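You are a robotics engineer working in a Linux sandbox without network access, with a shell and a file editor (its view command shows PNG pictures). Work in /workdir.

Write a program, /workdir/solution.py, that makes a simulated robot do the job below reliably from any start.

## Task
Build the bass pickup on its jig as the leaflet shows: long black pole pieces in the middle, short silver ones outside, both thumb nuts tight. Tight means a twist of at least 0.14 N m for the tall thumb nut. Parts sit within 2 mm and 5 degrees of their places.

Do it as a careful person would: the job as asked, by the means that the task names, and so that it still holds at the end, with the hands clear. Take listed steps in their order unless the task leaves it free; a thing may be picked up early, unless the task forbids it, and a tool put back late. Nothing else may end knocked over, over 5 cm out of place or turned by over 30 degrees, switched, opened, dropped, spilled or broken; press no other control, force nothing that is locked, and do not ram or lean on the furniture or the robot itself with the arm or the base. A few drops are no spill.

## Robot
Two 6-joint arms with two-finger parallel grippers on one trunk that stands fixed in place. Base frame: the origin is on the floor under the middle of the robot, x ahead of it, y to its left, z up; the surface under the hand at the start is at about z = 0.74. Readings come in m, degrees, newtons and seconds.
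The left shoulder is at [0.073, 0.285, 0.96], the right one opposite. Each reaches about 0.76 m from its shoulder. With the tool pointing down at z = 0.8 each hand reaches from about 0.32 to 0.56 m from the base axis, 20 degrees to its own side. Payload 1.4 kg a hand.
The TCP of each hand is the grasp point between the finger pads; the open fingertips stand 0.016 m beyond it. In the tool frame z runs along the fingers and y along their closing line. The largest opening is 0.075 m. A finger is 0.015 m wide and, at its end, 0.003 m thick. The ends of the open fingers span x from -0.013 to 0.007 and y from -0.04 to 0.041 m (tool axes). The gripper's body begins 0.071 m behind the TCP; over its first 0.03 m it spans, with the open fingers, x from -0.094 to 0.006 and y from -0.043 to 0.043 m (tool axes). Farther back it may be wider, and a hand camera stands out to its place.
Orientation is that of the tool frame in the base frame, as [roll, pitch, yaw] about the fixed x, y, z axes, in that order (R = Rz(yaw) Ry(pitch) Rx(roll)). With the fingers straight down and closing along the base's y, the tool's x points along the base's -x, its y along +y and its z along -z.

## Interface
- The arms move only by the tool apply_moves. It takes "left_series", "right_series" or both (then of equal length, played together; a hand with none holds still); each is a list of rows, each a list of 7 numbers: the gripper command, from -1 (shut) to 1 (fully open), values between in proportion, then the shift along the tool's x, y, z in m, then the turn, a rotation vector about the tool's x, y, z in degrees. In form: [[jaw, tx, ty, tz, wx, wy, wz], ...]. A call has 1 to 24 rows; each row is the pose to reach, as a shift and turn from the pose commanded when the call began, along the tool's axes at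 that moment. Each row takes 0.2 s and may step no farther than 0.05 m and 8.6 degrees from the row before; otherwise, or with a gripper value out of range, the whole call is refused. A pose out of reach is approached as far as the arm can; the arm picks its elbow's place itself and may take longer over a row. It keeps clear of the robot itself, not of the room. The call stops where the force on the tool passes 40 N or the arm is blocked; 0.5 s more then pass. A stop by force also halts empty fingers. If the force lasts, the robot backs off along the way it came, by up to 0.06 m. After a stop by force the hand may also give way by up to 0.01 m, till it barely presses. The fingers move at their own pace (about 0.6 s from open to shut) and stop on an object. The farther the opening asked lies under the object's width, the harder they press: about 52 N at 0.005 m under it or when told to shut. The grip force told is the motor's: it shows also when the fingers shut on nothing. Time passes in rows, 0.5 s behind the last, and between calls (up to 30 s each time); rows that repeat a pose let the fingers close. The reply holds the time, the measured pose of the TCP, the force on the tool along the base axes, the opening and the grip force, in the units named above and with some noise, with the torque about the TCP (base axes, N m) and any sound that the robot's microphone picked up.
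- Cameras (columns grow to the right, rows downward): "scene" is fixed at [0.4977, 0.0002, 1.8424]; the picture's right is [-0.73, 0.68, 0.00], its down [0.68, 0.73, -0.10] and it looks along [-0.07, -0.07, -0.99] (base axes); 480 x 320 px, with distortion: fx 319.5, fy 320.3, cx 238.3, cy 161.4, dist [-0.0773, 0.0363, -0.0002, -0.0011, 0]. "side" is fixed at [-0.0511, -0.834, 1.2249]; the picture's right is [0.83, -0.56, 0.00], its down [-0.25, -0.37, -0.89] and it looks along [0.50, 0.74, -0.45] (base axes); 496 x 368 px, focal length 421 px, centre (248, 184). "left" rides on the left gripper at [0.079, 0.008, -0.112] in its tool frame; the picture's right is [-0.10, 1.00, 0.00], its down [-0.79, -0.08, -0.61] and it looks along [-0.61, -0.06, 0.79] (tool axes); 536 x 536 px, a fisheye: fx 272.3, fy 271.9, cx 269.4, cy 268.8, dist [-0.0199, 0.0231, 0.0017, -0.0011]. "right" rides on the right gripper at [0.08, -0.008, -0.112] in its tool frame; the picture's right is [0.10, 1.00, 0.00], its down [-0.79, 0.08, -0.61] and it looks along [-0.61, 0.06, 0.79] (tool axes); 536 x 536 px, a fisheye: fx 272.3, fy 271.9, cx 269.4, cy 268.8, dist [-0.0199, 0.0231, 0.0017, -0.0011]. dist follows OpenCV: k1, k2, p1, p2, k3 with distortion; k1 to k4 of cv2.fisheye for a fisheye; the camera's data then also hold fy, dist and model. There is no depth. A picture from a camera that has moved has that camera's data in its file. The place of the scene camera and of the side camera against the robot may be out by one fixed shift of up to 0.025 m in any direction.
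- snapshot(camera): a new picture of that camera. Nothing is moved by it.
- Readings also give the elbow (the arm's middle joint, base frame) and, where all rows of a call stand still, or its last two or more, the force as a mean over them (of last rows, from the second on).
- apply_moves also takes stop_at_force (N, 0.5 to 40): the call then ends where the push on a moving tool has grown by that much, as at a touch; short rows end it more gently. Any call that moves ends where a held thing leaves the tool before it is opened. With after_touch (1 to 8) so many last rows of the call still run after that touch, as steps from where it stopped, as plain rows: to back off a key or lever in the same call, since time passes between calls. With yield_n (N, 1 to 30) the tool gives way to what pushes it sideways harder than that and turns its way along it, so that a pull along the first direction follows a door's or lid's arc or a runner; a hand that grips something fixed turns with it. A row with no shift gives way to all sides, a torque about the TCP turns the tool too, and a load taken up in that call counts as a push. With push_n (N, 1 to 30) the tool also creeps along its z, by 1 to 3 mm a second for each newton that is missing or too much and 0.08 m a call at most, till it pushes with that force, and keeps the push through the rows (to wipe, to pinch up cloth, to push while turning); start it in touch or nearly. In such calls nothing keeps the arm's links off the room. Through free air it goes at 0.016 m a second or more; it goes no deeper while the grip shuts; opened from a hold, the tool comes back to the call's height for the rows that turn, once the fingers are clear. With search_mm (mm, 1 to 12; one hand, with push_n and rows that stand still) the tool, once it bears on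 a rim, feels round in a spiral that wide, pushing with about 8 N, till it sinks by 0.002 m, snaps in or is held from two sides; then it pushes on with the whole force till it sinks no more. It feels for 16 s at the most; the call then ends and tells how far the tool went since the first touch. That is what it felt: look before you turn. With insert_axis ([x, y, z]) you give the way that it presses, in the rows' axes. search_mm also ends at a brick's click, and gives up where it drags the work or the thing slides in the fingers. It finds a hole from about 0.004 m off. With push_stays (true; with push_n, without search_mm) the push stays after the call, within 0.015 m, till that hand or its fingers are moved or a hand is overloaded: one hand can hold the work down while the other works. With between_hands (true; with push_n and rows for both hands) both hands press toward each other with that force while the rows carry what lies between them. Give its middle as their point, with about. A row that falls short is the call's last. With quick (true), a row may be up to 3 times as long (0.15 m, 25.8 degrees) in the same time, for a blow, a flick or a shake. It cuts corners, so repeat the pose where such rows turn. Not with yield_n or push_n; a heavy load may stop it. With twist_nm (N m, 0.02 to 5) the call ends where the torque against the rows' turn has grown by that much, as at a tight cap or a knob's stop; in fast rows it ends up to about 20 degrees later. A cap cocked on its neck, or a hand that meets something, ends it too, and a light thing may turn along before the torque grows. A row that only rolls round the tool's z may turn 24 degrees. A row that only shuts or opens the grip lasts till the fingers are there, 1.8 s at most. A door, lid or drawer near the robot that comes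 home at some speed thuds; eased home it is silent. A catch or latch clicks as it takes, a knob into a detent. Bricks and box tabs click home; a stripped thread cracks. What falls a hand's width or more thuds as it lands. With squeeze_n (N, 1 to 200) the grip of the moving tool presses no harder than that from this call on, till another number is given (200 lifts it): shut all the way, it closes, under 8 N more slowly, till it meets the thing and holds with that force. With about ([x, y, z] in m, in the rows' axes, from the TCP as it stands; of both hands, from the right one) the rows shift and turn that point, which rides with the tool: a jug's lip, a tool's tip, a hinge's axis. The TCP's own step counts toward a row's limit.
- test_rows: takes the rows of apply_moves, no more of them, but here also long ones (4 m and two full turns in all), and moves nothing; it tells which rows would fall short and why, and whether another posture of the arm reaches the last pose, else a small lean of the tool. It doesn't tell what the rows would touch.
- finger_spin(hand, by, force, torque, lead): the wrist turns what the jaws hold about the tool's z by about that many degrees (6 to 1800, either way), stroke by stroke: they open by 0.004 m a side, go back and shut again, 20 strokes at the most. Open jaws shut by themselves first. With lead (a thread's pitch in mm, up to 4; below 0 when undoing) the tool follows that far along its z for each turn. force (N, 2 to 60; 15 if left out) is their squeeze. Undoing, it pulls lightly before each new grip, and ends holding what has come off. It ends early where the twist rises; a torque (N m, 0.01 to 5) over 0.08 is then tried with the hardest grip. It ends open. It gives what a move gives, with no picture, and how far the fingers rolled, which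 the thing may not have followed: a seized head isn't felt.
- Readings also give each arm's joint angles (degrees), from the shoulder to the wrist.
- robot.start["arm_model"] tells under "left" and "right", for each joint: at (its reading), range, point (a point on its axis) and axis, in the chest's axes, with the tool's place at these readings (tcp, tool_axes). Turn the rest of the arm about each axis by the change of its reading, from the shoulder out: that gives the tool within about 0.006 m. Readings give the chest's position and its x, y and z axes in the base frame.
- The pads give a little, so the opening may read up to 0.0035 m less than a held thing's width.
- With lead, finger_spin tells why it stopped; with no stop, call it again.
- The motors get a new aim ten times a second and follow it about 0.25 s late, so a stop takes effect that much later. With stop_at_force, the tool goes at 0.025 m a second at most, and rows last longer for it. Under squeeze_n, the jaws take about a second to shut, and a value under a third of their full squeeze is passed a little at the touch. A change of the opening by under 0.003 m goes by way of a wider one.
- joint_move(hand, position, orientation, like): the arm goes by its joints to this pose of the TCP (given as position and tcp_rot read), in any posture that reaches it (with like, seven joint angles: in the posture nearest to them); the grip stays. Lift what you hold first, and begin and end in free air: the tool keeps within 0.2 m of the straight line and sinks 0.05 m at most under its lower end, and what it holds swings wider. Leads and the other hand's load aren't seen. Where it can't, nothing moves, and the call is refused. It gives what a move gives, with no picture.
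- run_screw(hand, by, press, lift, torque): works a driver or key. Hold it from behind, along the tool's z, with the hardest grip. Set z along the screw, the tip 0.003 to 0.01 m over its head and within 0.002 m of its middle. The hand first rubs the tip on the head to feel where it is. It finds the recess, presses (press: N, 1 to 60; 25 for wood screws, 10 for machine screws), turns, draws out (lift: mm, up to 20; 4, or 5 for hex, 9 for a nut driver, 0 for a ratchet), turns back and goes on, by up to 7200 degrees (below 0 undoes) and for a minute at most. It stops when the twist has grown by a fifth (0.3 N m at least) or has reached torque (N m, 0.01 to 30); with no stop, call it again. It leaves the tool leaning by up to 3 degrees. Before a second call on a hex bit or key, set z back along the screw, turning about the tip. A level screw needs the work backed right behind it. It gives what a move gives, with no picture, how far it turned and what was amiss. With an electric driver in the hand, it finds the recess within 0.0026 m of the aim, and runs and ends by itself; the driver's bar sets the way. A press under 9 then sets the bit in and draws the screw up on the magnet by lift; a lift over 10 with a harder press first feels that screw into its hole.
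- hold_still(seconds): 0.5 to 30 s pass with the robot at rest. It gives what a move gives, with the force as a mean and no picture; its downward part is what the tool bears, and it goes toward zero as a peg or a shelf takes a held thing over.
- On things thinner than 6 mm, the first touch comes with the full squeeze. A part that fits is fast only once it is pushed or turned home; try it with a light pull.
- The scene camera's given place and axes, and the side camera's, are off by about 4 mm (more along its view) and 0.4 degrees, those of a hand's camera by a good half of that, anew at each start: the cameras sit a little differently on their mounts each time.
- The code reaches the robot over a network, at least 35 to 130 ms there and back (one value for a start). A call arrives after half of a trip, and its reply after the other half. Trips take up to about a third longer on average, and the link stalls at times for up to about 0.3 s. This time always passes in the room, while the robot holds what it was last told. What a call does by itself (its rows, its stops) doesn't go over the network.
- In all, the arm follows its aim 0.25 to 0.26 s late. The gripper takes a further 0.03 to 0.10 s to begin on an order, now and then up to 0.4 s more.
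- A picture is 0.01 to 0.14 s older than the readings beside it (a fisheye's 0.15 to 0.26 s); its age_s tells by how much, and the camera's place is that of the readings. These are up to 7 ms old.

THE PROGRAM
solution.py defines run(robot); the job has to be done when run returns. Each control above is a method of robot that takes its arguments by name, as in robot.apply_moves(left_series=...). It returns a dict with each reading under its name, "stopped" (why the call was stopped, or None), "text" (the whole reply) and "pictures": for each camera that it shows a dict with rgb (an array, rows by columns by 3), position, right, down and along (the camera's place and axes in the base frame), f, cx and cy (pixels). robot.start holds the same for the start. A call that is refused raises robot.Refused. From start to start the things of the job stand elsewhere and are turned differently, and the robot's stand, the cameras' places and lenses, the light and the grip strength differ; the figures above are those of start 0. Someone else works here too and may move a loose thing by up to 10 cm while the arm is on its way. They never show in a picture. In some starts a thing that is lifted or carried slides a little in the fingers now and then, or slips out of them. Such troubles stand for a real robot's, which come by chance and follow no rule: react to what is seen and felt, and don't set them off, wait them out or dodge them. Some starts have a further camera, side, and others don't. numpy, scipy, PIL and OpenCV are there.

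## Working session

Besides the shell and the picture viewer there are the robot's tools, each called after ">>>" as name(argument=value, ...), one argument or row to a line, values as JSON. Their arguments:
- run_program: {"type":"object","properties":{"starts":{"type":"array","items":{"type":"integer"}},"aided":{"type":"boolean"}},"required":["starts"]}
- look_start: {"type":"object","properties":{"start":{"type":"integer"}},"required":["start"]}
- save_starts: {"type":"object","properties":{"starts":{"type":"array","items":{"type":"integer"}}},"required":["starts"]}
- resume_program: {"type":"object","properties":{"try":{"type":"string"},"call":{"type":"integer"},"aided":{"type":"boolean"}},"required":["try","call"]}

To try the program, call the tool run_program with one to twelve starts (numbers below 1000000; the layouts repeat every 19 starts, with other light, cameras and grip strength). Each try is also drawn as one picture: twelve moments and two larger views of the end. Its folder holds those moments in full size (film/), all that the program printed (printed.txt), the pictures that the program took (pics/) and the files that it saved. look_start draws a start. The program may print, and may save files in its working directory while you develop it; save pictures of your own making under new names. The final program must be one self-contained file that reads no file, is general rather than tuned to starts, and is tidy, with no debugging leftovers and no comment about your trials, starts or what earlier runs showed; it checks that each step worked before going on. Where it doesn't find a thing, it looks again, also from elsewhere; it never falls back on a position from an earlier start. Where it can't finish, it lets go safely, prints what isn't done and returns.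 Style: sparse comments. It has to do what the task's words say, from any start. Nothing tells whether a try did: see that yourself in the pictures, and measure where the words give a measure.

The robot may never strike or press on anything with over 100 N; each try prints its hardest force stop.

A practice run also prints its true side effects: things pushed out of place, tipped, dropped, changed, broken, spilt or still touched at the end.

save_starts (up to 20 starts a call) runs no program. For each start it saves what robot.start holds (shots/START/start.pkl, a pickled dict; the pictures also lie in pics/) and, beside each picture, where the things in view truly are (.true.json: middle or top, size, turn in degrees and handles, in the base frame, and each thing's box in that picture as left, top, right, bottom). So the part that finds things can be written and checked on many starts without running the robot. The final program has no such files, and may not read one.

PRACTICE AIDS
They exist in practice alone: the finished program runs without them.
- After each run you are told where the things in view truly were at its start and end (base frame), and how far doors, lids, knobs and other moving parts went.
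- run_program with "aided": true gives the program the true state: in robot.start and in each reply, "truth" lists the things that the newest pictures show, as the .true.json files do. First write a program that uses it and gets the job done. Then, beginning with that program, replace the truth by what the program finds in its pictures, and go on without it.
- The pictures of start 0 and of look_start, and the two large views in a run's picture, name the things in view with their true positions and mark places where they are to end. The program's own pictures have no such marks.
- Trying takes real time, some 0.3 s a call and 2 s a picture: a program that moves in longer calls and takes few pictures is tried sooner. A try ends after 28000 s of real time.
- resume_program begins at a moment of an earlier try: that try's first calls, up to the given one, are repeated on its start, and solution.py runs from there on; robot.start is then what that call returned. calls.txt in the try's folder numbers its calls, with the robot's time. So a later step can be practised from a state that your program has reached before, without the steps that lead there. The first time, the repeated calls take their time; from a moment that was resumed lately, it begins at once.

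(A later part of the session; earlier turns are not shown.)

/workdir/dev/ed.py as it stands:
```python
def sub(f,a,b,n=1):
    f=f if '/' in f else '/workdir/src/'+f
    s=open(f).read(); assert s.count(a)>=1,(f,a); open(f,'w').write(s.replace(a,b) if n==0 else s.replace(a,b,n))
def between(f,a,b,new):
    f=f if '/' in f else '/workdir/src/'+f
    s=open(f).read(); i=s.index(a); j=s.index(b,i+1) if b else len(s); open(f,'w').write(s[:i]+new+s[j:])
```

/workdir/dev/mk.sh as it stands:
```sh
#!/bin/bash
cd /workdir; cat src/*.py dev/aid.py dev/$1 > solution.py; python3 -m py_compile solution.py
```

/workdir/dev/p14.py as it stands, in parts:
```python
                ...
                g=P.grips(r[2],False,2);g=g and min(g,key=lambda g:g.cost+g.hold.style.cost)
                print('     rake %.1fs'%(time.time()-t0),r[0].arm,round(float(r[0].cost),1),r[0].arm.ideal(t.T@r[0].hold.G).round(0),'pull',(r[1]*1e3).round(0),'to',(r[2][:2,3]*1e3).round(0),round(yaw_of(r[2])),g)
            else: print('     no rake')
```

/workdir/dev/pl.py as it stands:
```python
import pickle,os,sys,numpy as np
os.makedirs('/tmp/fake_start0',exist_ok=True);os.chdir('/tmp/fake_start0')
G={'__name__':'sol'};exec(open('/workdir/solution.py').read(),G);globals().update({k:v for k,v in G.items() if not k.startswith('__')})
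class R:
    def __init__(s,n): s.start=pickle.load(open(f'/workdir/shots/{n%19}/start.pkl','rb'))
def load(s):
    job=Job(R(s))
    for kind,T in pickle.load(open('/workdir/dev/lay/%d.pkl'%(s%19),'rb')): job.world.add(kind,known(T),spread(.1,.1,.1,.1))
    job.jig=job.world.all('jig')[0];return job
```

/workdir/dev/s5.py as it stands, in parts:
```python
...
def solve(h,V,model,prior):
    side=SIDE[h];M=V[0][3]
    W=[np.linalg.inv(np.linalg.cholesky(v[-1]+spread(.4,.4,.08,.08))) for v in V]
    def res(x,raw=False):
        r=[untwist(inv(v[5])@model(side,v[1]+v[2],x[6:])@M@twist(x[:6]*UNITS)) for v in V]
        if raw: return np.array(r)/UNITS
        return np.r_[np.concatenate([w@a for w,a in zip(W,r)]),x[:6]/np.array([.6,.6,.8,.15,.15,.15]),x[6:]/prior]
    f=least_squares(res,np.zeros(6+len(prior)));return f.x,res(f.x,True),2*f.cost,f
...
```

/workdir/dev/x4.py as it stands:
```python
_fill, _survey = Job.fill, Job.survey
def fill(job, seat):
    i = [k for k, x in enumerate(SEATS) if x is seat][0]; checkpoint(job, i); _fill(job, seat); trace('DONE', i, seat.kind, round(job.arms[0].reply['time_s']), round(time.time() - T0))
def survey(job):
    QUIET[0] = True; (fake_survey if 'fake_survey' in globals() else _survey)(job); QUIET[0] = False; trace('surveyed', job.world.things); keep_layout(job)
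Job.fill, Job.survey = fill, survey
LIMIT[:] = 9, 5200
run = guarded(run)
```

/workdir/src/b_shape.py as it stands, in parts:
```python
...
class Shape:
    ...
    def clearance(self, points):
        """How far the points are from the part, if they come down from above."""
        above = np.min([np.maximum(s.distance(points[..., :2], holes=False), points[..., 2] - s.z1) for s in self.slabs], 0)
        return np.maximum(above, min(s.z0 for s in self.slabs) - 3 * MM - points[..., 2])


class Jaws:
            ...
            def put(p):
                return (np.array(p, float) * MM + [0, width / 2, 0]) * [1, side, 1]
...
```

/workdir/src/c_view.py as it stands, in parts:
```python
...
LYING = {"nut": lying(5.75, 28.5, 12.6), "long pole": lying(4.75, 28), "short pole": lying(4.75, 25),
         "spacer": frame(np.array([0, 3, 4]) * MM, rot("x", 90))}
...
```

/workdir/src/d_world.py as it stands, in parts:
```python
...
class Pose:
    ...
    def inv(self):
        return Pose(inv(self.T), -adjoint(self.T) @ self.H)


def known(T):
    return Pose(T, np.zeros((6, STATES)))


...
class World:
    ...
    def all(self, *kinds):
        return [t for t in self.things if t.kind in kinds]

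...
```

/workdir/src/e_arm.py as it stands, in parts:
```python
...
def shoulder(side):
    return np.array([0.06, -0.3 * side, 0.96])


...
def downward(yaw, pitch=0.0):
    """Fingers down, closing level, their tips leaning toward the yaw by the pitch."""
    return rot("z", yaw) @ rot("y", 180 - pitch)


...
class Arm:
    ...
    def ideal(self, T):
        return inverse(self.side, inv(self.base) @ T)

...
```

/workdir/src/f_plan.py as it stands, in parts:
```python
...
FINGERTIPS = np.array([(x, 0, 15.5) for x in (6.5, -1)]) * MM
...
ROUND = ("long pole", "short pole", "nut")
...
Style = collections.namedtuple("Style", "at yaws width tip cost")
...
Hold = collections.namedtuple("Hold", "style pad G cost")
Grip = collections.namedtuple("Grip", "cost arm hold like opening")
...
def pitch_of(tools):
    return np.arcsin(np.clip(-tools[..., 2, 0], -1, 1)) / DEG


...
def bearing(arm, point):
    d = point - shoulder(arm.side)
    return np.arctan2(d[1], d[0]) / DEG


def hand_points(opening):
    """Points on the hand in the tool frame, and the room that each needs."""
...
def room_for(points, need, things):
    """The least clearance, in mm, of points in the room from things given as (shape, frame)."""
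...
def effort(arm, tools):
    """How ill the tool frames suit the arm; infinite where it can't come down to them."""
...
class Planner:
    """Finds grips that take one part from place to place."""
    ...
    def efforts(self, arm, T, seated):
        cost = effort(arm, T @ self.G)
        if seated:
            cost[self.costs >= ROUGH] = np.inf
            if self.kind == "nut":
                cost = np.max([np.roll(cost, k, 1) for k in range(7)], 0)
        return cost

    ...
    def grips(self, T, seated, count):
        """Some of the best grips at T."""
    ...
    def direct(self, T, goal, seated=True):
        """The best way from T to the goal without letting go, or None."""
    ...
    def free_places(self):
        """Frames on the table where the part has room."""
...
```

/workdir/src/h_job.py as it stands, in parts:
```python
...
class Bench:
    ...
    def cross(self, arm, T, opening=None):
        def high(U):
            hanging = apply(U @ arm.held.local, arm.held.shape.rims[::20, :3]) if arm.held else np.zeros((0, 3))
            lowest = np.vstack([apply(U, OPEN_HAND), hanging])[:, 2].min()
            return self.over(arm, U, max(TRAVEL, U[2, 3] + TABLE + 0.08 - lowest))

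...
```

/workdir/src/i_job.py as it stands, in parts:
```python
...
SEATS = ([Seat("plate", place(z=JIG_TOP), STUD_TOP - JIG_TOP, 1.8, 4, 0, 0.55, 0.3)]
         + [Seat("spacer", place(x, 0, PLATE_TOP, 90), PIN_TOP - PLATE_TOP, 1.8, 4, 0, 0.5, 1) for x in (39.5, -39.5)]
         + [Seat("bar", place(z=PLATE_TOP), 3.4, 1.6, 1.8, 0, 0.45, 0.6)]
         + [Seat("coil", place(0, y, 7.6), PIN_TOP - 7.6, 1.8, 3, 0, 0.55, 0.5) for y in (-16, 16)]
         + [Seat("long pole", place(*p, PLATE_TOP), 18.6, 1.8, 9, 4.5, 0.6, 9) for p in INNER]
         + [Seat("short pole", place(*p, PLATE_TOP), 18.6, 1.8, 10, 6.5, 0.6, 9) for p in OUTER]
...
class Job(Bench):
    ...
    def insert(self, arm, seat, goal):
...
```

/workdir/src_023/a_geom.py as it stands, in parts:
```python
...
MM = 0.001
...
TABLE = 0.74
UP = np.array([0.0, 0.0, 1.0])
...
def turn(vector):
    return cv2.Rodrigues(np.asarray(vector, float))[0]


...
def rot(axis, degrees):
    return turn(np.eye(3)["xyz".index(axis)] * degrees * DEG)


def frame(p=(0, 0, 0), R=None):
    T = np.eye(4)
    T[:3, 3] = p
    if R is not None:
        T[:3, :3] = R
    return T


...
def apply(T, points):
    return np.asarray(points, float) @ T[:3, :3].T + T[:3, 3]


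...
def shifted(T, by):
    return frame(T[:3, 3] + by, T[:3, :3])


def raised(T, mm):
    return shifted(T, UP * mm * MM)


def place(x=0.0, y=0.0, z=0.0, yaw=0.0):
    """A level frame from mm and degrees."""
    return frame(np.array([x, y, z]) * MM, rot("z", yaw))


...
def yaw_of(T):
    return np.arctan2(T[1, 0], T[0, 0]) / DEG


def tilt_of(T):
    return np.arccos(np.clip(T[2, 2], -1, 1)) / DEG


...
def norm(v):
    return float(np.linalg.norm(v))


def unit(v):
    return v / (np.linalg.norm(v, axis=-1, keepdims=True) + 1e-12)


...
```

View /workdir/runs/023_start8/film.png

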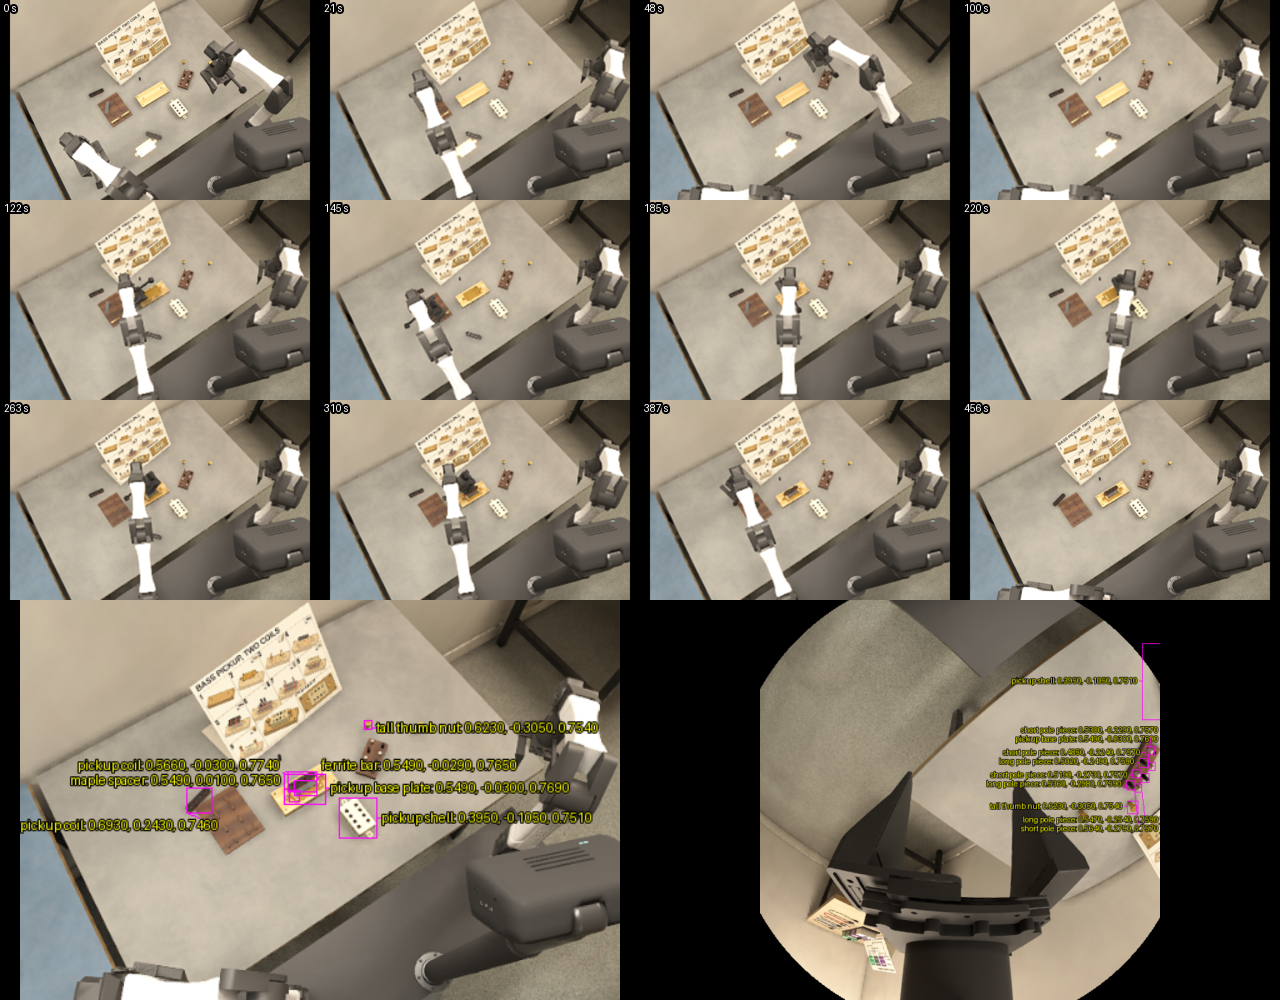

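```bash
cd /workdir/dev; cat > /tmp/e2.py <<'EOF'
import sys; sys.path.insert(0,'/workdir/dev')
from ed import *
between('f_plan.py','    def free_places(self)',None,'''    def free_places(self, rest=np.eye(4), step=0.025):
        """Frames on the table where the part has room, and a cost for having little."""
        period = 1 if self.kind in ROUND and tilt_of(rest) < 45 else 360 if self.kind == "nut" else 180
        places = np.array([frame((x, y, TABLE), rot("z", yaw)) for x in np.arange(0.26, 0.58, step)
                           for y in np.arange(-0.45, 0.48, step) for yaw in range(0, period, 30)])
        points = np.einsum("vij,nj->vni", places[:, :3, :3], apply(rest, self.outline) * [1, 1, 0]) + places[:, None, :3, 3]
        room = np.full(len(places), 0.04)
        for shape, T in self.others:
            near = np.linalg.norm(places[:, :3, 3] - T[:3, 3], axis=1) < shape.radius + self.shape.radius + 0.05
            room[near] = np.minimum(room[near], shape.clearance(apply(inv(T), points[near] + UP * 3 * MM)).min(1, initial=1))
        return places[room > 0.014] @ rest, (0.04 - room[room > 0.014]) * 40

    def least_effort(self, grips, places):
        costs = [effort(g.arm, places[:, None] @ self.likes @ g.hold.G).min(1) + g.cost + g.hold.cost for g in grips]
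        return np.min(costs + [np.full(len(places), np.inf)], 0)

    def stopover(self, T, places, cost, onward, count):
        """The best way from T to one of the places, given the way on from there, as (cost, way, place), or None."""
        cost = cost + self.least_effort(self.grips(T, False, 4), places) + np.linalg.norm(places[:, :3, 3] - T[:3, 3], axis=1) * 2
        found = []
        for v in np.argsort(cost)[:10 * count]:
            first = cost[v] < np.inf and len(found) < count and self.direct(T, places[v], False)
            second = first and onward(places[v])
            if second:
                found.append((first.cost + second[0], first, places[v]))
        return min(found, key=lambda option: option[0], default=None)

    def staged(self, T, goal):
        """By way of a place on the table, where the part is set upright and taken anew."""
        places, cost = self.free_places()
        cost = cost + self.least_effort(self.grips(goal, True, 4), places)
        return self.stopover(T, places, cost, lambda place: self.direct(place, goal), 3)

    def relaid(self, T, goal):
        """For a lying part that can't be set upright from where it is: by way of a better place to lie."""
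        places, cost = self.free_places(LYING[self.kind], 0.04)
        slanting = [hold for hold in self.holds if round(pitch_of(hold.G)) in (-40, 50)]
        cost = cost + self.least_effort([Grip(0, arm, hold, None, 0) for arm in self.arms for hold in slanting], places)
        return self.stopover(T, places, cost, lambda place: self.staged(place, goal), 1)

    def clear(self, T):
        points = apply(T, self.outline) + UP * 2 * MM
        return room_for(points, np.zeros(len(points)), self.others) > 4

    def dragged(self, T, point, facing, way):
        """The part's frames as a point of its side is pushed along the way, 5 mm apart, while it has room."""
        gyration = 0.85 * (self.shape.high[:2] ** 2).sum()
        for _ in range(20):
            lever = np.cross(UP, T[:3, :3] @ point)
            push = np.linalg.solve(np.eye(3) + np.outer(lever, lever) / gyration, way * 5 * MM)
            T = frame(T[:3, 3] + push, turn(UP * (lever @ push) / gyration) @ T[:3, :3])
            if T[:3, :3] @ facing @ unit(push) > -0.75 or not self.clear(T):
                return
            yield T

    def remoteness(self, T):
        """The cost of the best grip at T or, if there is none, of how near the part can be drawn from there."""
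        costs = []
        for arm in self.arms:
            way = (shoulder(arm.side) - T[:3, 3]) * [1, 1, 0]
            if norm(way) < 0.8:
                free = next((d for d in np.arange(0, 0.15, 0.02) if not self.clear(shifted(T, unit(way) * (d + 0.02)))), 0.16)
                costs += [(self.efforts(arm, T, False).min(1) + self.costs).min(), 20 * (norm(way) - 0.7 * free)]
        return min(costs, default=np.inf)

    def hooks(self, T, point, facing):
        """Grips with the shut fingertips beside this point of the part, the easiest first."""
        tip, options = apply(T, point), []
        for arm, swing, pitch in itertools.product(self.arms, (-20, -10, 0, 10, 20), range(20, 56, 5)):
            R = downward(bearing(arm, tip) + swing, pitch)
            tool = frame(tip - R @ FINGERTIPS[0], R)
            options.append((float(effort(arm, shifted(tool, T[:3, :3] @ facing * 8 * MM))), arm, tool))
        points, need = hand_points(0)
        for _, arm, tool in sorted(options, key=lambda option: option[0])[:12]:
            beside = (shifted(tool, T[:3, :3] @ facing * back * MM) for back in range(4, 26))
            tool = next((U for U in beside if room_for(apply(U, points), need, [(self.shape, T)]) > 2.5), None)
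            if tool is not None and effort(arm, tool) < np.inf and self.room(tool, 0, T) > 1:
                hold = Hold(Style((0, 0), (), 0, point[2] / MM, 0), None, inv(T) @ tool, 0)
                yield Grip(float(effort(arm, tool)), arm, hold, None, 0.0)

    def raked(self, T):
        """For a part that no grip reaches: shut fingertips push it to a better place. Gives (grip, push, place), or None."""
        slab = max(self.shape.slabs, key=lambda s: s.z1)
        best = (self.remoteness(T), None)
        sides = [((x, y), (0, y)) for x in (-0.7, -0.3, 0, 0.3, 0.7) for y in (1, -1)] + [((x, 0), (x, 0)) for x in (1, -1)]
        for at, facing in sides:
            point, facing = np.r_[slab.half * at, max(MM, slab.z1 - 5.5 * MM)], np.r_[facing, 0]
            for grip, skew in itertools.product(itertools.islice(self.hooks(T, point, facing), 1), (-24, -12, 0, 12, 24)):
                way = -rot("z", yaw_of(T) + skew) @ facing
                for step, U in enumerate(self.dragged(T, point, facing, way), 1):
                    push = way * (5 * step + 3) * MM
                    end = shifted(T @ grip.hold.G, push)
                    if effort(grip.arm, end) == np.inf or self.room(end, 0, raised(T, -99)) < 1:
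                        break
                    if step > 3 and step % 2 == 0:
                        best = min(best, (self.remoteness(U) + grip.cost / 10, (grip, push, U)), key=lambda option: option[0])
        return best[1]
''')
EOF
python3 /tmp/e2.py; ./mk.sh x4.py; cat > p15.py <<'EOF'
from pl import *
import time
def show(job,t,goal):
  for k in range(4):
    P=Planner(job.world,job.arms,t);t0=time.time();way=P.direct(t.T,goal);st=P.staged(t.T,goal)
    print(' ',t,'rem %.1f'%P.remoteness(t.T),'direct',way and (round(way.cost,1),way.take),'staged',st and (round(st[0],1),st[1].take),'%.1fs'%(time.time()-t0))
    if min([way.cost if way else 99,st[0]+2.5 if st else 99])<11: return
    t0=time.time();r=P.raked(t.T)
    if not r: print('  no rake');return
    print('     rake %.1fs'%(time.time()-t0),r[0].arm,round(float(r[0].cost),1),r[0].arm.ideal(t.T@r[0].hold.G).round(0),'at',(r[0].hold.G[:3,3]*1e3).round(),'push',(r[1]*1e3).round(0))
    t.put(known(r[2]),0.0)
for s in map(int,sys.argv[1:]):
    job=load(s)
    for t in list(job.world.things):
        if t.kind not in ('coil','shell','bar','spacer','plate'): continue
        seat=[x for x in SEATS if x.kind==t.kind][0]
        goal=job.jig.T@(place(z=20*(t.kind!='plate'))@seat.T)
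        P=Planner(job.world,job.arms,t);way=P.direct(t.T,goal)
        if way and way.cost<6: continue
        print(s);show(job,t,goal)
EOF
python3 p15.py 8
```

```text
8
  coil(740,238,-0.0,84,0.1) rem 13.1 direct None staged None 0.7s
  no rake
```

```bash
cd /workdir/dev; cat > /tmp/t.py <<'EOF'
import sys; sys.path.insert(0,'/workdir/dev')
from pl import *
job=load(8);t=job.world.all('coil')[1];P=Planner(job.world,job.arms,t);T=t.T;slab=P.shape.slabs[0]
sides = [((x, y), (0, y)) for x in (-0.7, -0.3, 0, 0.3, 0.7) for y in (1, -1)] + [((x, 0), (x, 0)) for x in (1, -1)]
for at,facing in sides:
    point, facing = np.r_[slab.half * at, max(MM, slab.z1 - 5.5 * MM)], np.r_[facing, 0]
    g=next(P.hooks(T,point,facing),None);print(at,g and (round(g.cost,1),g.arm.ideal(T@g.hold.G).round(),(g.hold.G[:3,3]*1e3).round()))
    for skew in (-24,-12,0,12,24) if g else ():
        way = -rot("z", yaw_of(T) + skew) @ facing
        L=list(P.dragged(T,point,facing,way));e=[round(float(effort(g.arm,shifted(T@g.hold.G,way*(5*i+8)*MM))),1) for i in range(len(L))]
        print('    ',skew,len(L),L and ((L[-1][:2,3]*1e3).round(),round(yaw_of(L[-1])),round(P.remoteness(L[-1]),1)),e[::4],L and P.room(shifted(T@g.hold.G,way*(5*len(L)+3)*MM),0,raised(T,-99)))
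EOF
python3 /tmp/t.py
```

```text
(-0.7, 1) (3.1, array([  4.,  74.,  49.,  10.,  72., -16.]), array([-29.,  26.,  22.]))
     -24 3 (array([748., 232.]), 93, np.float64(13.3)) [3.6] 8.939356497806282
     -12 6 (array([758., 232.]), 103, np.float64(13.2)) [3.6, inf] 8.986425440311006
     0 10 (array([772., 236.]), 116, np.float64(13.5)) [3.6, inf, inf] 9.046472767574285
     12 14 (array([785., 247.]), 128, np.float64(13.4)) [3.6, inf, inf, inf] 9.097564994758198
     24 19 (array([799., 266.]), 141, np.float64(13.4)) [3.6, inf, inf, inf, inf] 10.422522807401666
(-0.7, -1) None
(-0.3, 1) (2.8, array([ 4., 72., 54.,  5., 81., -8.]), array([-12.,  26.,  22.]))
     -24 7 (array([767., 223.]), 100, np.float64(13.4)) [3.1, 5.1] 0.36837180895202615
     -12 13 (array([794., 222.]), 113, np.float64(13.7)) [3.1, 6.1, inf, inf] 0.46279649997574623
     0 19 (array([824., 233.]), 125, np.float64(13.9)) [3.1, 6.7, inf, inf, inf] 8.102180361853382
     12 20 (array([830., 253.]), 122, np.float64(13.7)) [3.1, 6.4, inf, inf, inf] 9.156026983366237
     24 20 (array([828., 273.]), 114, np.float64(13.4)) [3.1, 5.5, inf, inf, inf] 9.131144490717034
(-0.3, -1) None
(0, 1) (2.8, array([ 3., 72., 54.,  5., 81., -8.]), array([ 1., 26., 22.]))
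     -24 20 (array([826., 190.]), 100, np.float64(13.8)) [3.1, 5.1, inf, inf, inf] 0.5400650357703408
     -12 20 (array([835., 208.]), 92, np.float64(13.7)) [3.1, 6.1, inf, inf, inf] 3.047695173217978
     0 20 (array([840., 227.]), 84, np.float64(13.7)) [3.2, 6.8, inf, inf, inf] 9.156255020434132
     12 20 (array([839., 247.]), 75, np.float64(13.7)) [3.1, 6.6, inf, inf, inf] 9.144261422686515
     24 20 (array([835., 266.]), 68, np.float64(13.8)) [3.1, 5.7, inf, inf, inf] 10.403420282877025
(0, -1) None
(0.3, 1) (2.7, array([ 4., 71., 56.,  4., 90.,  0.]), array([13., 26., 22.]))
     -24 20 (array([818., 185.]), 53, np.float64(13.9)) [3.0, 4.5, inf, inf, inf] 0.5294211194089328
     -12 20 (array([824., 204.]), 45, np.float64(14.0)) [3.0, 5.1, inf, inf, inf] 0.5499776401901891
     0 19 (array([823., 225.]), 43, np.float64(13.9)) [3.0, 5.5, inf, inf, inf] 4.784191378556766
     12 13 (array([797., 242.]), 55, np.float64(13.7)) [3.0, 5.3, inf, inf] 9.03340604864564
     24 7 (array([769., 247.]), 68, np.float64(13.4)) [3.0, 4.8] 8.93833056474733
(0.3, -1) None
(0.7, 1) (2.6, array([ 0., 69., 63., -6., 80., -7.]), array([32., 27., 21.]))
     -24 19 (array([792., 198.]), 27, np.float64(13.9)) [2.8, 3.6, 6.2, inf, inf] -3.6336315553135123
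     -12 14 (array([782., 220.]), 40, np.float64(13.7)) [2.9, 3.8, inf, inf] -3.6937242079061705
     0 10 (array([772., 233.]), 52, np.float64(13.7)) [2.9, 3.8, inf] 3.307638137869876
     12 6 (array([759., 240.]), 64, np.float64(13.5)) [2.9, 3.8] 3.307638137869876
     24 3 (array([749., 242.]), 74, np.float64(13.3)) [2.9] 3.307638137869876
(0.7, -1) (6.6, array([ 1., 86., 29., 12., 80., -7.]), array([ 32., -15.,  21.]))
     -24 3 (array([732., 244.]), 93, np.float64(12.9)) [4.5] 3.232886767405455
     -12 6 (array([722., 244.]), 103, np.float64(13.0)) [4.4, 3.2] 3.232886767405455
     0 10 (array([709., 240.]), 116, np.float64(13.0)) [4.4, 3.1, 2.5] 3.232886767405455
     12 10 (array([708., 230.]), 115, np.float64(13.0)) [4.4, 3.1, 2.5] 2.3469633433343855
     24 10 (array([708., 219.]), 112, np.float64(13.1)) [4.4, 3.2, 2.6] -3.9967202557336345
(1, 0) (3.4, array([-1., 75., 51.,  0., 80., -7.]), array([52.,  9., 21.]))
     -24 18 (array([723., 166.]), 121, np.float64(6.8)) [3.2, 2.8, 2.6, 2.4, 2.3] -12.5957462689735
     -12 19 (array([728., 149.]), 106, np.float64(13.4)) [3.3, 3.0, 2.8, 2.7, 2.6] -12.541057555118998
     0 18 (array([730., 149.]), 84, np.float64(13.5)) [3.3, 3.2, 3.2, 3.1, 3.1] -12.166797238937995
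     12 20 (array([732., 144.]), 59, np.float64(13.5)) [3.4, 3.5, 3.7, 3.9, 4.3] -12.414951903966546
     24 18 (array([741., 164.]), 46, np.float64(13.6)) [3.5, 3.9, 4.5, 6.6, inf] -12.37032848576444
(-1, 0) None
```

```bash
cd /workdir/dev; cat > /tmp/t.py <<'EOF'
import sys; sys.path.insert(0,'/workdir/dev')
from pl import *
job=load(8);t=job.world.all('coil')[1];P=Planner(job.world,job.arms,t);T=t.T;slab=P.shape.slabs[0]
point=np.r_[slab.half*[-1,0],.007];facing=np.array([-1,0,0.]);arm=job.arms[0];tip=apply(T,point)
points, need = hand_points(0)
for swing,pitch in itertools.product((-30,-20,-10,0,10,20),(40,45,50,55)):
    R = downward(bearing(arm, tip) + swing, pitch);tool = frame(tip - R @ FINGERTIPS[0], R)
    beside = (shifted(tool, T[:3, :3] @ facing * back * MM) for back in range(4, 46))
    U = next((U for U in beside if room_for(apply(U, points), need, [(P.shape, T)]) > 2.5), None)
    print(swing,pitch,U is not None and (round(norm(U[:3,3]-tool[:3,3])*1e3),round(float(effort(arm,U)),1),round(P.room(U,0,T),1),arm.ideal(U).round(),[(x.kind,round(room_for(apply(U,points),need,[(x.shape,x.T)]))) for x in job.world.all('leaflet','tray')]))
EOF
python3 /tmp/t.py
```

```text
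-30 40 (9, inf, np.float64(5.1), array([  6.,  89.,  14.,  43.,  70., -26.]), [('leaflet', 27), ('tray', 24)])
-30 45 (9, inf, np.float64(4.9), array([  5.,  90.,  14.,  37.,  67., -25.]), [('leaflet', 30), ('tray', 20)])
-30 50 (11, inf, np.float64(4.5), array([  5.,  91.,  14.,  31.,  65., -23.]), [('leaflet', 30), ('tray', 7)])
-30 55 (12, 4.8, np.float64(-3.9), array([  4.,  82.,  36.,  13.,  62., -22.]), [('leaflet', 30), ('tray', -5)])
-20 40 (8, inf, np.float64(4.7), array([  7.,  89.,  14.,  40.,  76., -17.]), [('leaflet', 26), ('tray', 24)])
-20 45 (8, inf, np.float64(4.6), array([  7.,  90.,  14.,  34.,  74., -16.]), [('leaflet', 30), ('tray', 11)])
-20 50 (10, 5.5, np.float64(0.2), array([  6.,  83.,  31.,  19.,  73., -15.]), [('leaflet', 30), ('tray', -1)])
-20 55 (10, 3.7, np.float64(-3.9), array([  6.,  77.,  47.,   4.,  71., -14.]), [('leaflet', 30), ('tray', -5)])
-10 40 (8, inf, np.float64(5.4), array([ 8., 89., 14., 39., 83., -8.]), [('leaflet', 25), ('tray', 24)])
-10 45 (8, inf, np.float64(5.1), array([ 8., 90., 14., 32., 82., -8.]), [('leaflet', 30), ('tray', 11)])
-10 50 (8, 4.0, np.float64(0.2), array([ 8., 79., 39., 13., 81., -7.]), [('leaflet', 30), ('tray', -1)])
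-10 55 (7, 3.3, np.float64(-9.8), array([ 8., 74., 53., -1., 81., -7.]), [('leaflet', 30), ('tray', -10)])
0 40 (7, inf, np.float64(5.3), array([10., 89., 14., 38., 90.,  1.]), [('leaflet', 27), ('tray', 24)])
0 45 (6, inf, np.float64(4.5), array([10., 90., 14., 32., 90.,  0.]), [('leaflet', 30), ('tray', 11)])
0 50 (6, 3.8, np.float64(0.2), array([10., 78., 42., 11., 90.,  0.]), [('leaflet', 30), ('tray', -1)])
0 55 (6, 3.2, np.float64(-11.7), array([10., 74., 54., -2., 90.,  0.]), [('leaflet', 30), ('tray', -12)])
10 40 (6, inf, np.float64(4.8), array([11., 89., 14., 39., 97.,  9.]), [('leaflet', 30), ('tray', 24)])
10 45 (6, inf, np.float64(4.8), array([11., 90., 14., 33., 98.,  9.]), [('leaflet', 30), ('tray', 11)])
10 50 (6, 4.0, np.float64(0.2), array([11., 79., 39., 13., 99.,  8.]), [('leaflet', 30), ('tray', -1)])
10 55 (6, 3.3, np.float64(-12.5), array([ 12.,  75.,  52.,  -0., 100.,   7.]), [('leaflet', 30), ('tray', -14)])
20 40 (7, inf, np.float64(5.3), array([ 12.,  89.,  14.,  41., 105.,  18.]), [('leaflet', 30), ('tray', 24)])
20 45 (7, inf, np.float64(5.3), array([ 13.,  90.,  14.,  35., 106.,  17.]), [('leaflet', 30), ('tray', 11)])
20 50 (7, 6.3, np.float64(0.2), array([ 13.,  84.,  29.,  20., 108.,  16.]), [('leaflet', 30), ('tray', -1)])
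20 55 (7, 3.7, np.float64(-12.5), array([ 14.,  77.,  46.,   5., 110.,  15.]), [('leaflet', 30), ('tray', -14)])
```

```bash
cd /workdir/dev; cat > /tmp/e3.py <<'EOF'
import sys; sys.path.insert(0,'/workdir/dev')
from ed import *
between('f_plan.py','    def hooks(self','    def raked(self','''    def hook(self, T, point, facing):
        """The easiest grip that has the shut fingertips beside this point of the part, or None."""
        tip, out, options = apply(T, point), T[:3, :3] @ facing * MM, []
        for arm, swing, pitch in itertools.product(self.arms, (-20, -10, 0, 10, 20), range(21, 52, 3)):
            R = downward(bearing(arm, tip) + swing, pitch)
            tool = frame(tip - R @ FINGERTIPS[0], R)
            options.append((float(effort(arm, shifted(tool, 8 * out))), arm, tool))
        points, need = hand_points(0)
        for cost, arm, tool in sorted(options, key=lambda option: option[0]):
            beside = (shifted(tool, back * out) for back in range(4, 26 * (cost < 8)))
            tool = next((U for U in beside if room_for(apply(U, points), need, [(self.shape, T)]) > 2.5), None)
            if tool is not None and effort(arm, tool) < np.inf and self.room(tool, 0, T) > 1:
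                hold = Hold(Style((0, 0), (), 0, point[2] / MM, 0), None, inv(T) @ tool, 0)
                return Grip(float(effort(arm, tool)), arm, hold, None, 0.0)

''')
sub('f_plan.py','''            for grip, skew in itertools.product(itertools.islice(self.hooks(T, point, facing), 1), (-24, -12, 0, 12, 24)):
''','''            grip = self.hook(T, point, facing)
            for skew in (-24, -12, 0, 12, 24) if grip else ():
''')
sub('f_plan.py','''                costs += [(self.efforts(arm, T, False).min(1) + self.costs).min(), 20 * (norm(way) - 0.7 * free)]
        return min(costs, default=np.inf)''','''                costs.append(20 * (norm(way) - 0.7 * free))
        return min(costs + [grip.cost + grip.hold.cost for grip in self.grips(T, False, 1)], default=np.inf)''')
EOF
python3 /tmp/e3.py; ./mk.sh x4.py; time python3 p15.py 8
```

```text
8
  coil(740,238,-0.0,84,0.1) rem 13.1 direct None staged None 0.6s
     rake 5.2s left 4.7 [10. 81. 34. 18. 90.  0.] at [-51.   7.  22.] push [-28.  89.   0.]
  coil(739,312,-0.0,46,0.1) rem 11.3 direct None staged None 0.7s
     rake 16.1s left 5.4 [ 0. 83. 32. 15. 91.  1.] at [ -6. -18.  22.] push [-97.  35.   0.]
  coil(647,348,-0.0,30,0.1) rem 1.3 direct None staged (np.float64(5.8), <left w21@0 p35 y0 o35 c1.5>) 1.0s
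real	0m25.612s
user	0m23.300s
sys	0m0.165s
```

```bash
cd /workdir/dev; (python3 p15.py 0 1 2 3 4 5 6 7 9 > /tmp/o1.txt &) ; python3 p15.py 10 11 12 13 14 15 16 17 18 > /tmp/o2.txt; sleep 5; cat /tmp/o1.txt /tmp/o2.txt | sed 's/np.float64//g' | awk '/^[0-9]+$/{s=$0;next}{print s, $0}' | cut -c1-170
```

```text
0   shell(688,-355,0.2,54,0.1) rem 10.6 direct None staged None 0.7s
0      rake 25.3s right 2.5 [-8. 68. 60.  1. 90. -1.] at [-19. -37.  31.] push [-62.  70.   0.]
0   shell(633,-286,0.2,44,0.1) rem 1.5 direct ((2.4), <right w59@0 p35 y0 o73 c1.6>) staged ((2.9), <right w59@0 p35 y0 o73 c1.6>) 0.9s
3   shell(641,29,0.2,93,0.2) rem 12.8 direct None staged None 0.6s
3      rake 12.8s left 1.6 [20. 61. 72.  3. 89. -0.] at [60.  6. 32.] push [-37. -96.   0.]
3   shell(622,-60,0.2,114,0.2) rem 5.1 direct None staged ((7.8), <left w59@30 p45 y0 o73 c3.6>) 1.2s
3   coil(662,195,-0.1,62,0.1) rem 11.7 direct None staged None 0.5s
3      rake 20.0s left 1.6 [13. 63. 70.  3. 90.  0.] at [-33. -13.  23.] push [-57.  73.   0.]
3   coil(631,249,-0.1,8,0.1) rem 1.0 direct ((3.2), <left w21@0 p35 y0 o35 c1.0>) staged ((3.8), <left w21@0 p30 y0 o35 c1.2>) 0.7s
4   coil(618,247,0.1,83,0.0) rem 11.2 direct None staged None 0.4s
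4      rake 7.0s left 0.8 [11. 57. 74. 16. 90.  1.] at [-52.   3.  24.] push [-27.  89.   0.]
4   coil(618,320,0.1,45,0.0) rem 1.2 direct ((2.1), <left w21@0 p35 y0 o35 c1.2>) staged ((3.1), <left w21@0 p30 y0 o35 c1.4>) 0.9s
10   coil(640,46,-0.2,24,0.2) rem 12.1 direct None staged None 1.8s
10      rake 60.8s left 2.1 [24. 68. 59.  9. 82. -8.] at [-17. -15.  23.] push [-38.  85.   0.]
10   coil(611,121,-0.2,-14,0.2) rem 1.0 direct ((2.3), <left w21@0 p35 y0 o35 c1.0>) staged ((3.7), <left w21@0 p35 y0 o35 c1.0>) 0.9s
11   shell(601,-234,0.3,105,0.3) rem 9.2 direct None staged None 0.6s
11      rake 28.0s right 1.1 [ 8. 57. 76.  9. 90.  0.] at [  1. -33.  32.] push [-103.   -6.    0.]
11   shell(503,-244,0.3,113,0.3) rem 0.0 direct ((1.9), <right w59@0 p30 y180 o73 c0.5>) staged ((1.4), <right w59@0 p5 y0 o73 c0.0>) 1.4s
11   coil(571,65,-0.2,68,0.2) rem 4.2 direct None staged ((7.3), <right w21@0 p45 y0 o35 c2.7>) 1.9s
11   bar(649,-83,-0.3,91,0.1) rem 5.3 direct None staged ((6.6), <right w69@0 p40 y180 o75 c2.3>) 1.2s
13   bar(616,-19,-0.8,171,1.2) rem 3.6 direct None staged ((5.4), <right w21@22 p40 y0 o35 c2.1>) 2.0s
17   plate(597,46,3.6,86,8.0) rem 2.5 direct None staged ((3.5), <left w2@39 p40 y0 o16 c1.0>) 1.5s
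```

```bash
cd /workdir/dev; cat > /tmp/e4.py <<'EOF'
import sys; sys.path.insert(0,'/workdir/dev')
from ed import *
between('f_plan.py','    def remoteness(self','    def hook(self','''    def remoteness(self, T):
        """A cost for a part that no grip reaches: how near it can be drawn from T."""
        costs = []
        for arm in self.arms:
            way = (shoulder(arm.side) - T[:3, 3]) * [1, 1, 0]
            free = next((d for d in np.arange(0, 0.15, 0.02) if not self.clear(shifted(T, unit(way) * (d + 0.02)))), 0.16)
            costs.append(3 + 20 * (norm(way) - 0.7 * free))
        return min(costs)

''')
between('f_plan.py','    def raked(self',None,'''    def pushes(self, T):
        """The ways to push the part with shut fingertips, as (cost, grip, push, place). Pushes on an end are less sure."""
        slab = max(self.shape.slabs, key=lambda s: s.z1)
        sides = [((x, y), (0, y)) for x in (-0.7, -0.3, 0, 0.3, 0.7) for y in (1, -1)] + [((x, 0), (x, 0)) for x in (1, -1)]
        for at, facing in sides:
            point, facing = np.r_[slab.half * at, max(MM, slab.z1 - 5.5 * MM)], np.r_[facing, 0]
            grip = self.hook(T, point, facing)
            for skew in (-24, -12, 0, 12, 24) if grip else ():
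                way = -rot("z", yaw_of(T) + skew) @ facing
                for step, U in enumerate(self.dragged(T, point, facing, way), 1):
                    push = way * (5 * step + 3) * MM
                    end = shifted(T @ grip.hold.G, push)
                    if step % 2 == 0 and (effort(grip.arm, end) == np.inf or self.room(end, 0, raised(T, -99)) < 1):
                        break
                    if step % 2 == 0 and step > 2:
                        yield grip.cost / 5 + step / 30 + abs(skew) / 60 + abs(facing[0]), grip, push, U

    def raked(self, T):
        """For a part that no grip reaches: a push to where one does, or else toward it, as (grip, push, place), or None."""
        pushes, best = list(self.pushes(T)), (np.inf, None)
        bounds = [cost + min((self.efforts(arm, U, False).min(1) + self.costs).min() for arm in self.arms) for cost, *_, U in pushes]
        for k in np.argsort(bounds)[:40]:
            for grip in self.grips(pushes[k][3], False, 1) if bounds[k] < min(best[0], 9) else ():
                best = min(best, (pushes[k][0] + grip.cost + grip.hold.cost, pushes[k][1:]), key=lambda option: option[0])
        nearer = ((cost / 4 + self.remoteness(push[2]), push) for cost, *push in pushes)
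        return best[1] or min(itertools.chain([(self.remoteness(T), None)], nearer), key=lambda option: option[0])[1]
''')
EOF
python3 /tmp/e4.py; ./mk.sh x4.py; (python3 p15.py 0 3 8 > /tmp/o1.txt &) ; python3 p15.py 4 10 11 > /tmp/o2.txt; sleep 8; cat /tmp/o1.txt /tmp/o2.txt | sed 's/np.float64//g' | awk '/^[0-9]+$/{s=$0;next}{print s, $0}' | cut -c1-170
```

```text
0   shell(688,-355,0.2,54,0.1) rem 13.6 direct None staged None 0.8s
0      rake 8.3s right 2.5 [-8. 68. 60.  1. 90. -1.] at [-19. -37.  31.] push [-51.  37.   0.]
0   shell(645,-318,0.2,44,0.1) rem 13.6 direct ((2.9), <right w59@0 p40 y0 o73 c1.9>) staged ((3.5), <right w59@0 p40 y0 o73 c1.9>) 0.8s
3   shell(641,29,0.2,93,0.2) rem 15.8 direct None staged None 0.4s
3      rake 8.5s left 1.6 [20. 61. 72.  3. 89. -0.] at [60.  6. 32.] push [-37. -96.   0.]
3   shell(622,-60,0.2,114,0.2) rem 14.1 direct None staged ((7.8), <left w59@30 p45 y0 o73 c3.6>) 1.2s
3   coil(662,195,-0.1,62,0.1) rem 14.7 direct None staged None 0.6s
3      rake 7.3s left 1.6 [13. 63. 70.  3. 90.  0.] at [-33. -13.  23.] push [-57.  73.   0.]
3   coil(631,249,-0.1,8,0.1) rem 12.2 direct ((3.2), <left w21@0 p35 y0 o35 c1.0>) staged ((3.8), <left w21@0 p30 y0 o35 c1.2>) 0.7s
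8   coil(740,238,-0.0,84,0.1) rem 16.1 direct None staged None 0.5s
8      rake 5.8s left 4.7 [10. 81. 34. 18. 90.  0.] at [-51.   7.  22.] push [-28.  89.   0.]
8   coil(739,312,-0.0,46,0.1) rem 14.3 direct None staged None 0.6s
8      rake 5.6s left 3.8 [ 1. 78. 42. 10. 91.  1.] at [-19. -18.  22.] push [-67.  65.   0.]
8   coil(685,370,-0.0,8,0.1) rem 13.3 direct ((5.6), <left w21@0 p50 y0 o35 c1.8>) staged ((6.6), <left w21@0 p40 y0 o35 c2.1>) 0.8s
4   coil(618,247,0.1,83,0.0) rem 14.2 direct None staged None 0.7s
4      rake 5.6s left 1.1 [ 2. 59. 71. 14. 90.  0.] at [ 31. -15.  23.] push [-31.  11.   0.]
4   coil(600,253,0.1,102,0.0) rem 13.8 direct ((3.6), <left w21@0 p35 y180 o35 c2.7>) staged ((3.4), <left w21@0 p-15 y0 o35 c2.5>) 0.9s
10   coil(640,46,-0.2,24,0.2) rem 15.1 direct None staged None 1.4s
10      rake 7.9s left 2.1 [24. 68. 59.  9. 82. -8.] at [-17. -15.  23.] push [-38.  85.   0.]
10   coil(611,121,-0.2,-14,0.2) rem 12.3 direct ((2.3), <left w21@0 p35 y0 o35 c1.0>) staged ((3.7), <left w21@0 p35 y0 o35 c1.0>) 1.7s
11   shell(601,-234,0.3,105,0.3) rem 12.2 direct None staged None 0.8s
11      rake 10.4s right 1.1 [ 9. 58. 71. 15. 90.  0.] at [ 15. -34.  32.] push [-70. -19.   0.]
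11   shell(539,-257,0.3,117,0.3) rem 12.1 direct ((2.0), <right w59@0 p30 y180 o73 c0.6>) staged ((1.6), <right w59@0 p0 y0 o73 c0.2>) 1.0s
11   coil(571,65,-0.2,68,0.2) rem 14.2 direct None staged ((7.3), <right w21@0 p45 y0 o35 c2.7>) 2.0s
11   bar(649,-83,-0.3,91,0.1) rem 13.3 direct None staged ((6.6), <right w69@0 p40 y180 o75 c2.3>) 1.2s
```

```bash
cd /workdir/runs; grep -hE -A3 " rake " 023_start{3,4,8,11}/dbg.txt | grep -vE " see |checkpoint" | cut -c1-170; for s in 3 4 11; do grep -E "way (shell|coil)|raked|MISHAP" 023_start$s/dbg.txt | cut -c1-150; done
```

```text
 201 rake coil(662,196,-0.2,62,0.1) left 1.56 [-54.26  23.18   0.  ] [638.48 196.99] 4.61
--
 495 rake shell(641,30,0.2,93,0.2) right 3.66 [-48.66 -23.41   0.  ] [622.78  20.8 ] 56.09
--
 189 rake coil(619,246,-0.0,82,0.0) left 1.06 [-68.95   2.6    0.  ] [593.53 253.43] 150.71
--
 196 rake coil(740,237,-0.2,84,0.2) left 4.09 [-52.72  11.71   0.  ] [722.65 248.15] 136.81
--
 211 rake coil(716,239,-0.2,107,0.1) left 2.66 [-26.84  10.99   0.  ] [707.17 250.6 ] 130.86
--
 225 rake coil(705,243,-0.0,117,0.2) left 3.32 [-22.95   7.03   0.  ] [692.15 253.63] 103.91
--
1441 rake shell(602,-234,0.5,105,0.4) right 0.99 [-79.36 -27.52   0.  ] [ 547.69 -269.99] 146.23
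 172 way coil(415,120,0.0,172,0.1) <left w21@0 p-5 y180 o35 c0.2> <left w21@0 p-5 y0 o35 c2.0> False
 213 raked [-7.09  3.08 -2.75  0.05  1.67  0.09]
 217 way coil(642,204,-0.2,29,0.2) <left w21@0 p35 y0 o35 c1.8> <left w21@0 p35 y180 o26 c1.4> False
 506 raked [-6.04  0.5  -2.98  0.2   1.47  0.16]
 509 way shell(620,24,-0.0,74,0.2) <right w59@30 p50 y180 o73 c3.4> <right w59@30 p50 y180 o73 c1.7> (array([0.41, 0.15]), np.float64(59.9999999999999
 539 way shell(411,151,-0.1,-120,0.1) <left w59@0 p-10 y0 o73 c0.2> <left w59@0 p-10 y0 o73 c1.0> False
 159 way coil(354,248,-0.1,63,0.1) <left w21@0 p20 y0 o35 c0.2> <left w21@0 p20 y0 o35 c0.6> False
 201 raked [-6.96 -0.55 -2.02  0.45  1.34 -0.27]
 205 way coil(595,245,0.0,134,0.1) <left w21@26 p25 y0 o35 c0.6> <left w21@26 p25 y0 o35 c0.3> (array([0.26, 0.13]), np.float64(90.0))
 225 way coil(259,124,0.0,90,0.0) <right w21@0 p20 y0 o35 c0.2> <right w21@0 p20 y180 o26 c0.8> False
 551 way shell(316,9,0.6,79,0.3) <right w59@0 p15 y0 o73 c0.1> <right w59@0 p15 y180 o73 c0.3> False
  58 MISHAP stopped in row 7 (left hand): the held thing left the tool
 267 MISHAP the fingers missed the bar
 392 way coil(397,168,0.2,78,0.1) <left w21@0 p30 y180 o35 c0.5> <left w21@0 p30 y180 o35 c1.5> False
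 425 way coil(571,66,0.0,68,0.2) <right w21@0 p40 y0 o35 c2.6> <right w21@0 p40 y0 o35 c1.0> (array([0.39, 0.1 ]), np.float64(90.0))
 452 way coil(383,101,-0.1,90,0.2) <left w21@0 p20 y180 o35 c0.2> <left w21@0 p20 y180 o26 c1.2> False
 830 MISHAP the long pole does not go into its seat
1190 MISHAP the long pole does not go into its seat
1193 MISHAP the long pole has left the fingers
1195 MISHAP stopped in row 1 (right hand): the held thing left the tool
1455 raked [-5.95 -2.52 -1.45  0.19  1.6   0.18]
1458 way shell(537,-262,0.5,120,0.1) <right w59@0 p30 y180 o73 c0.5> <right w59@0 p30 y0 o73 c1.2> False
```

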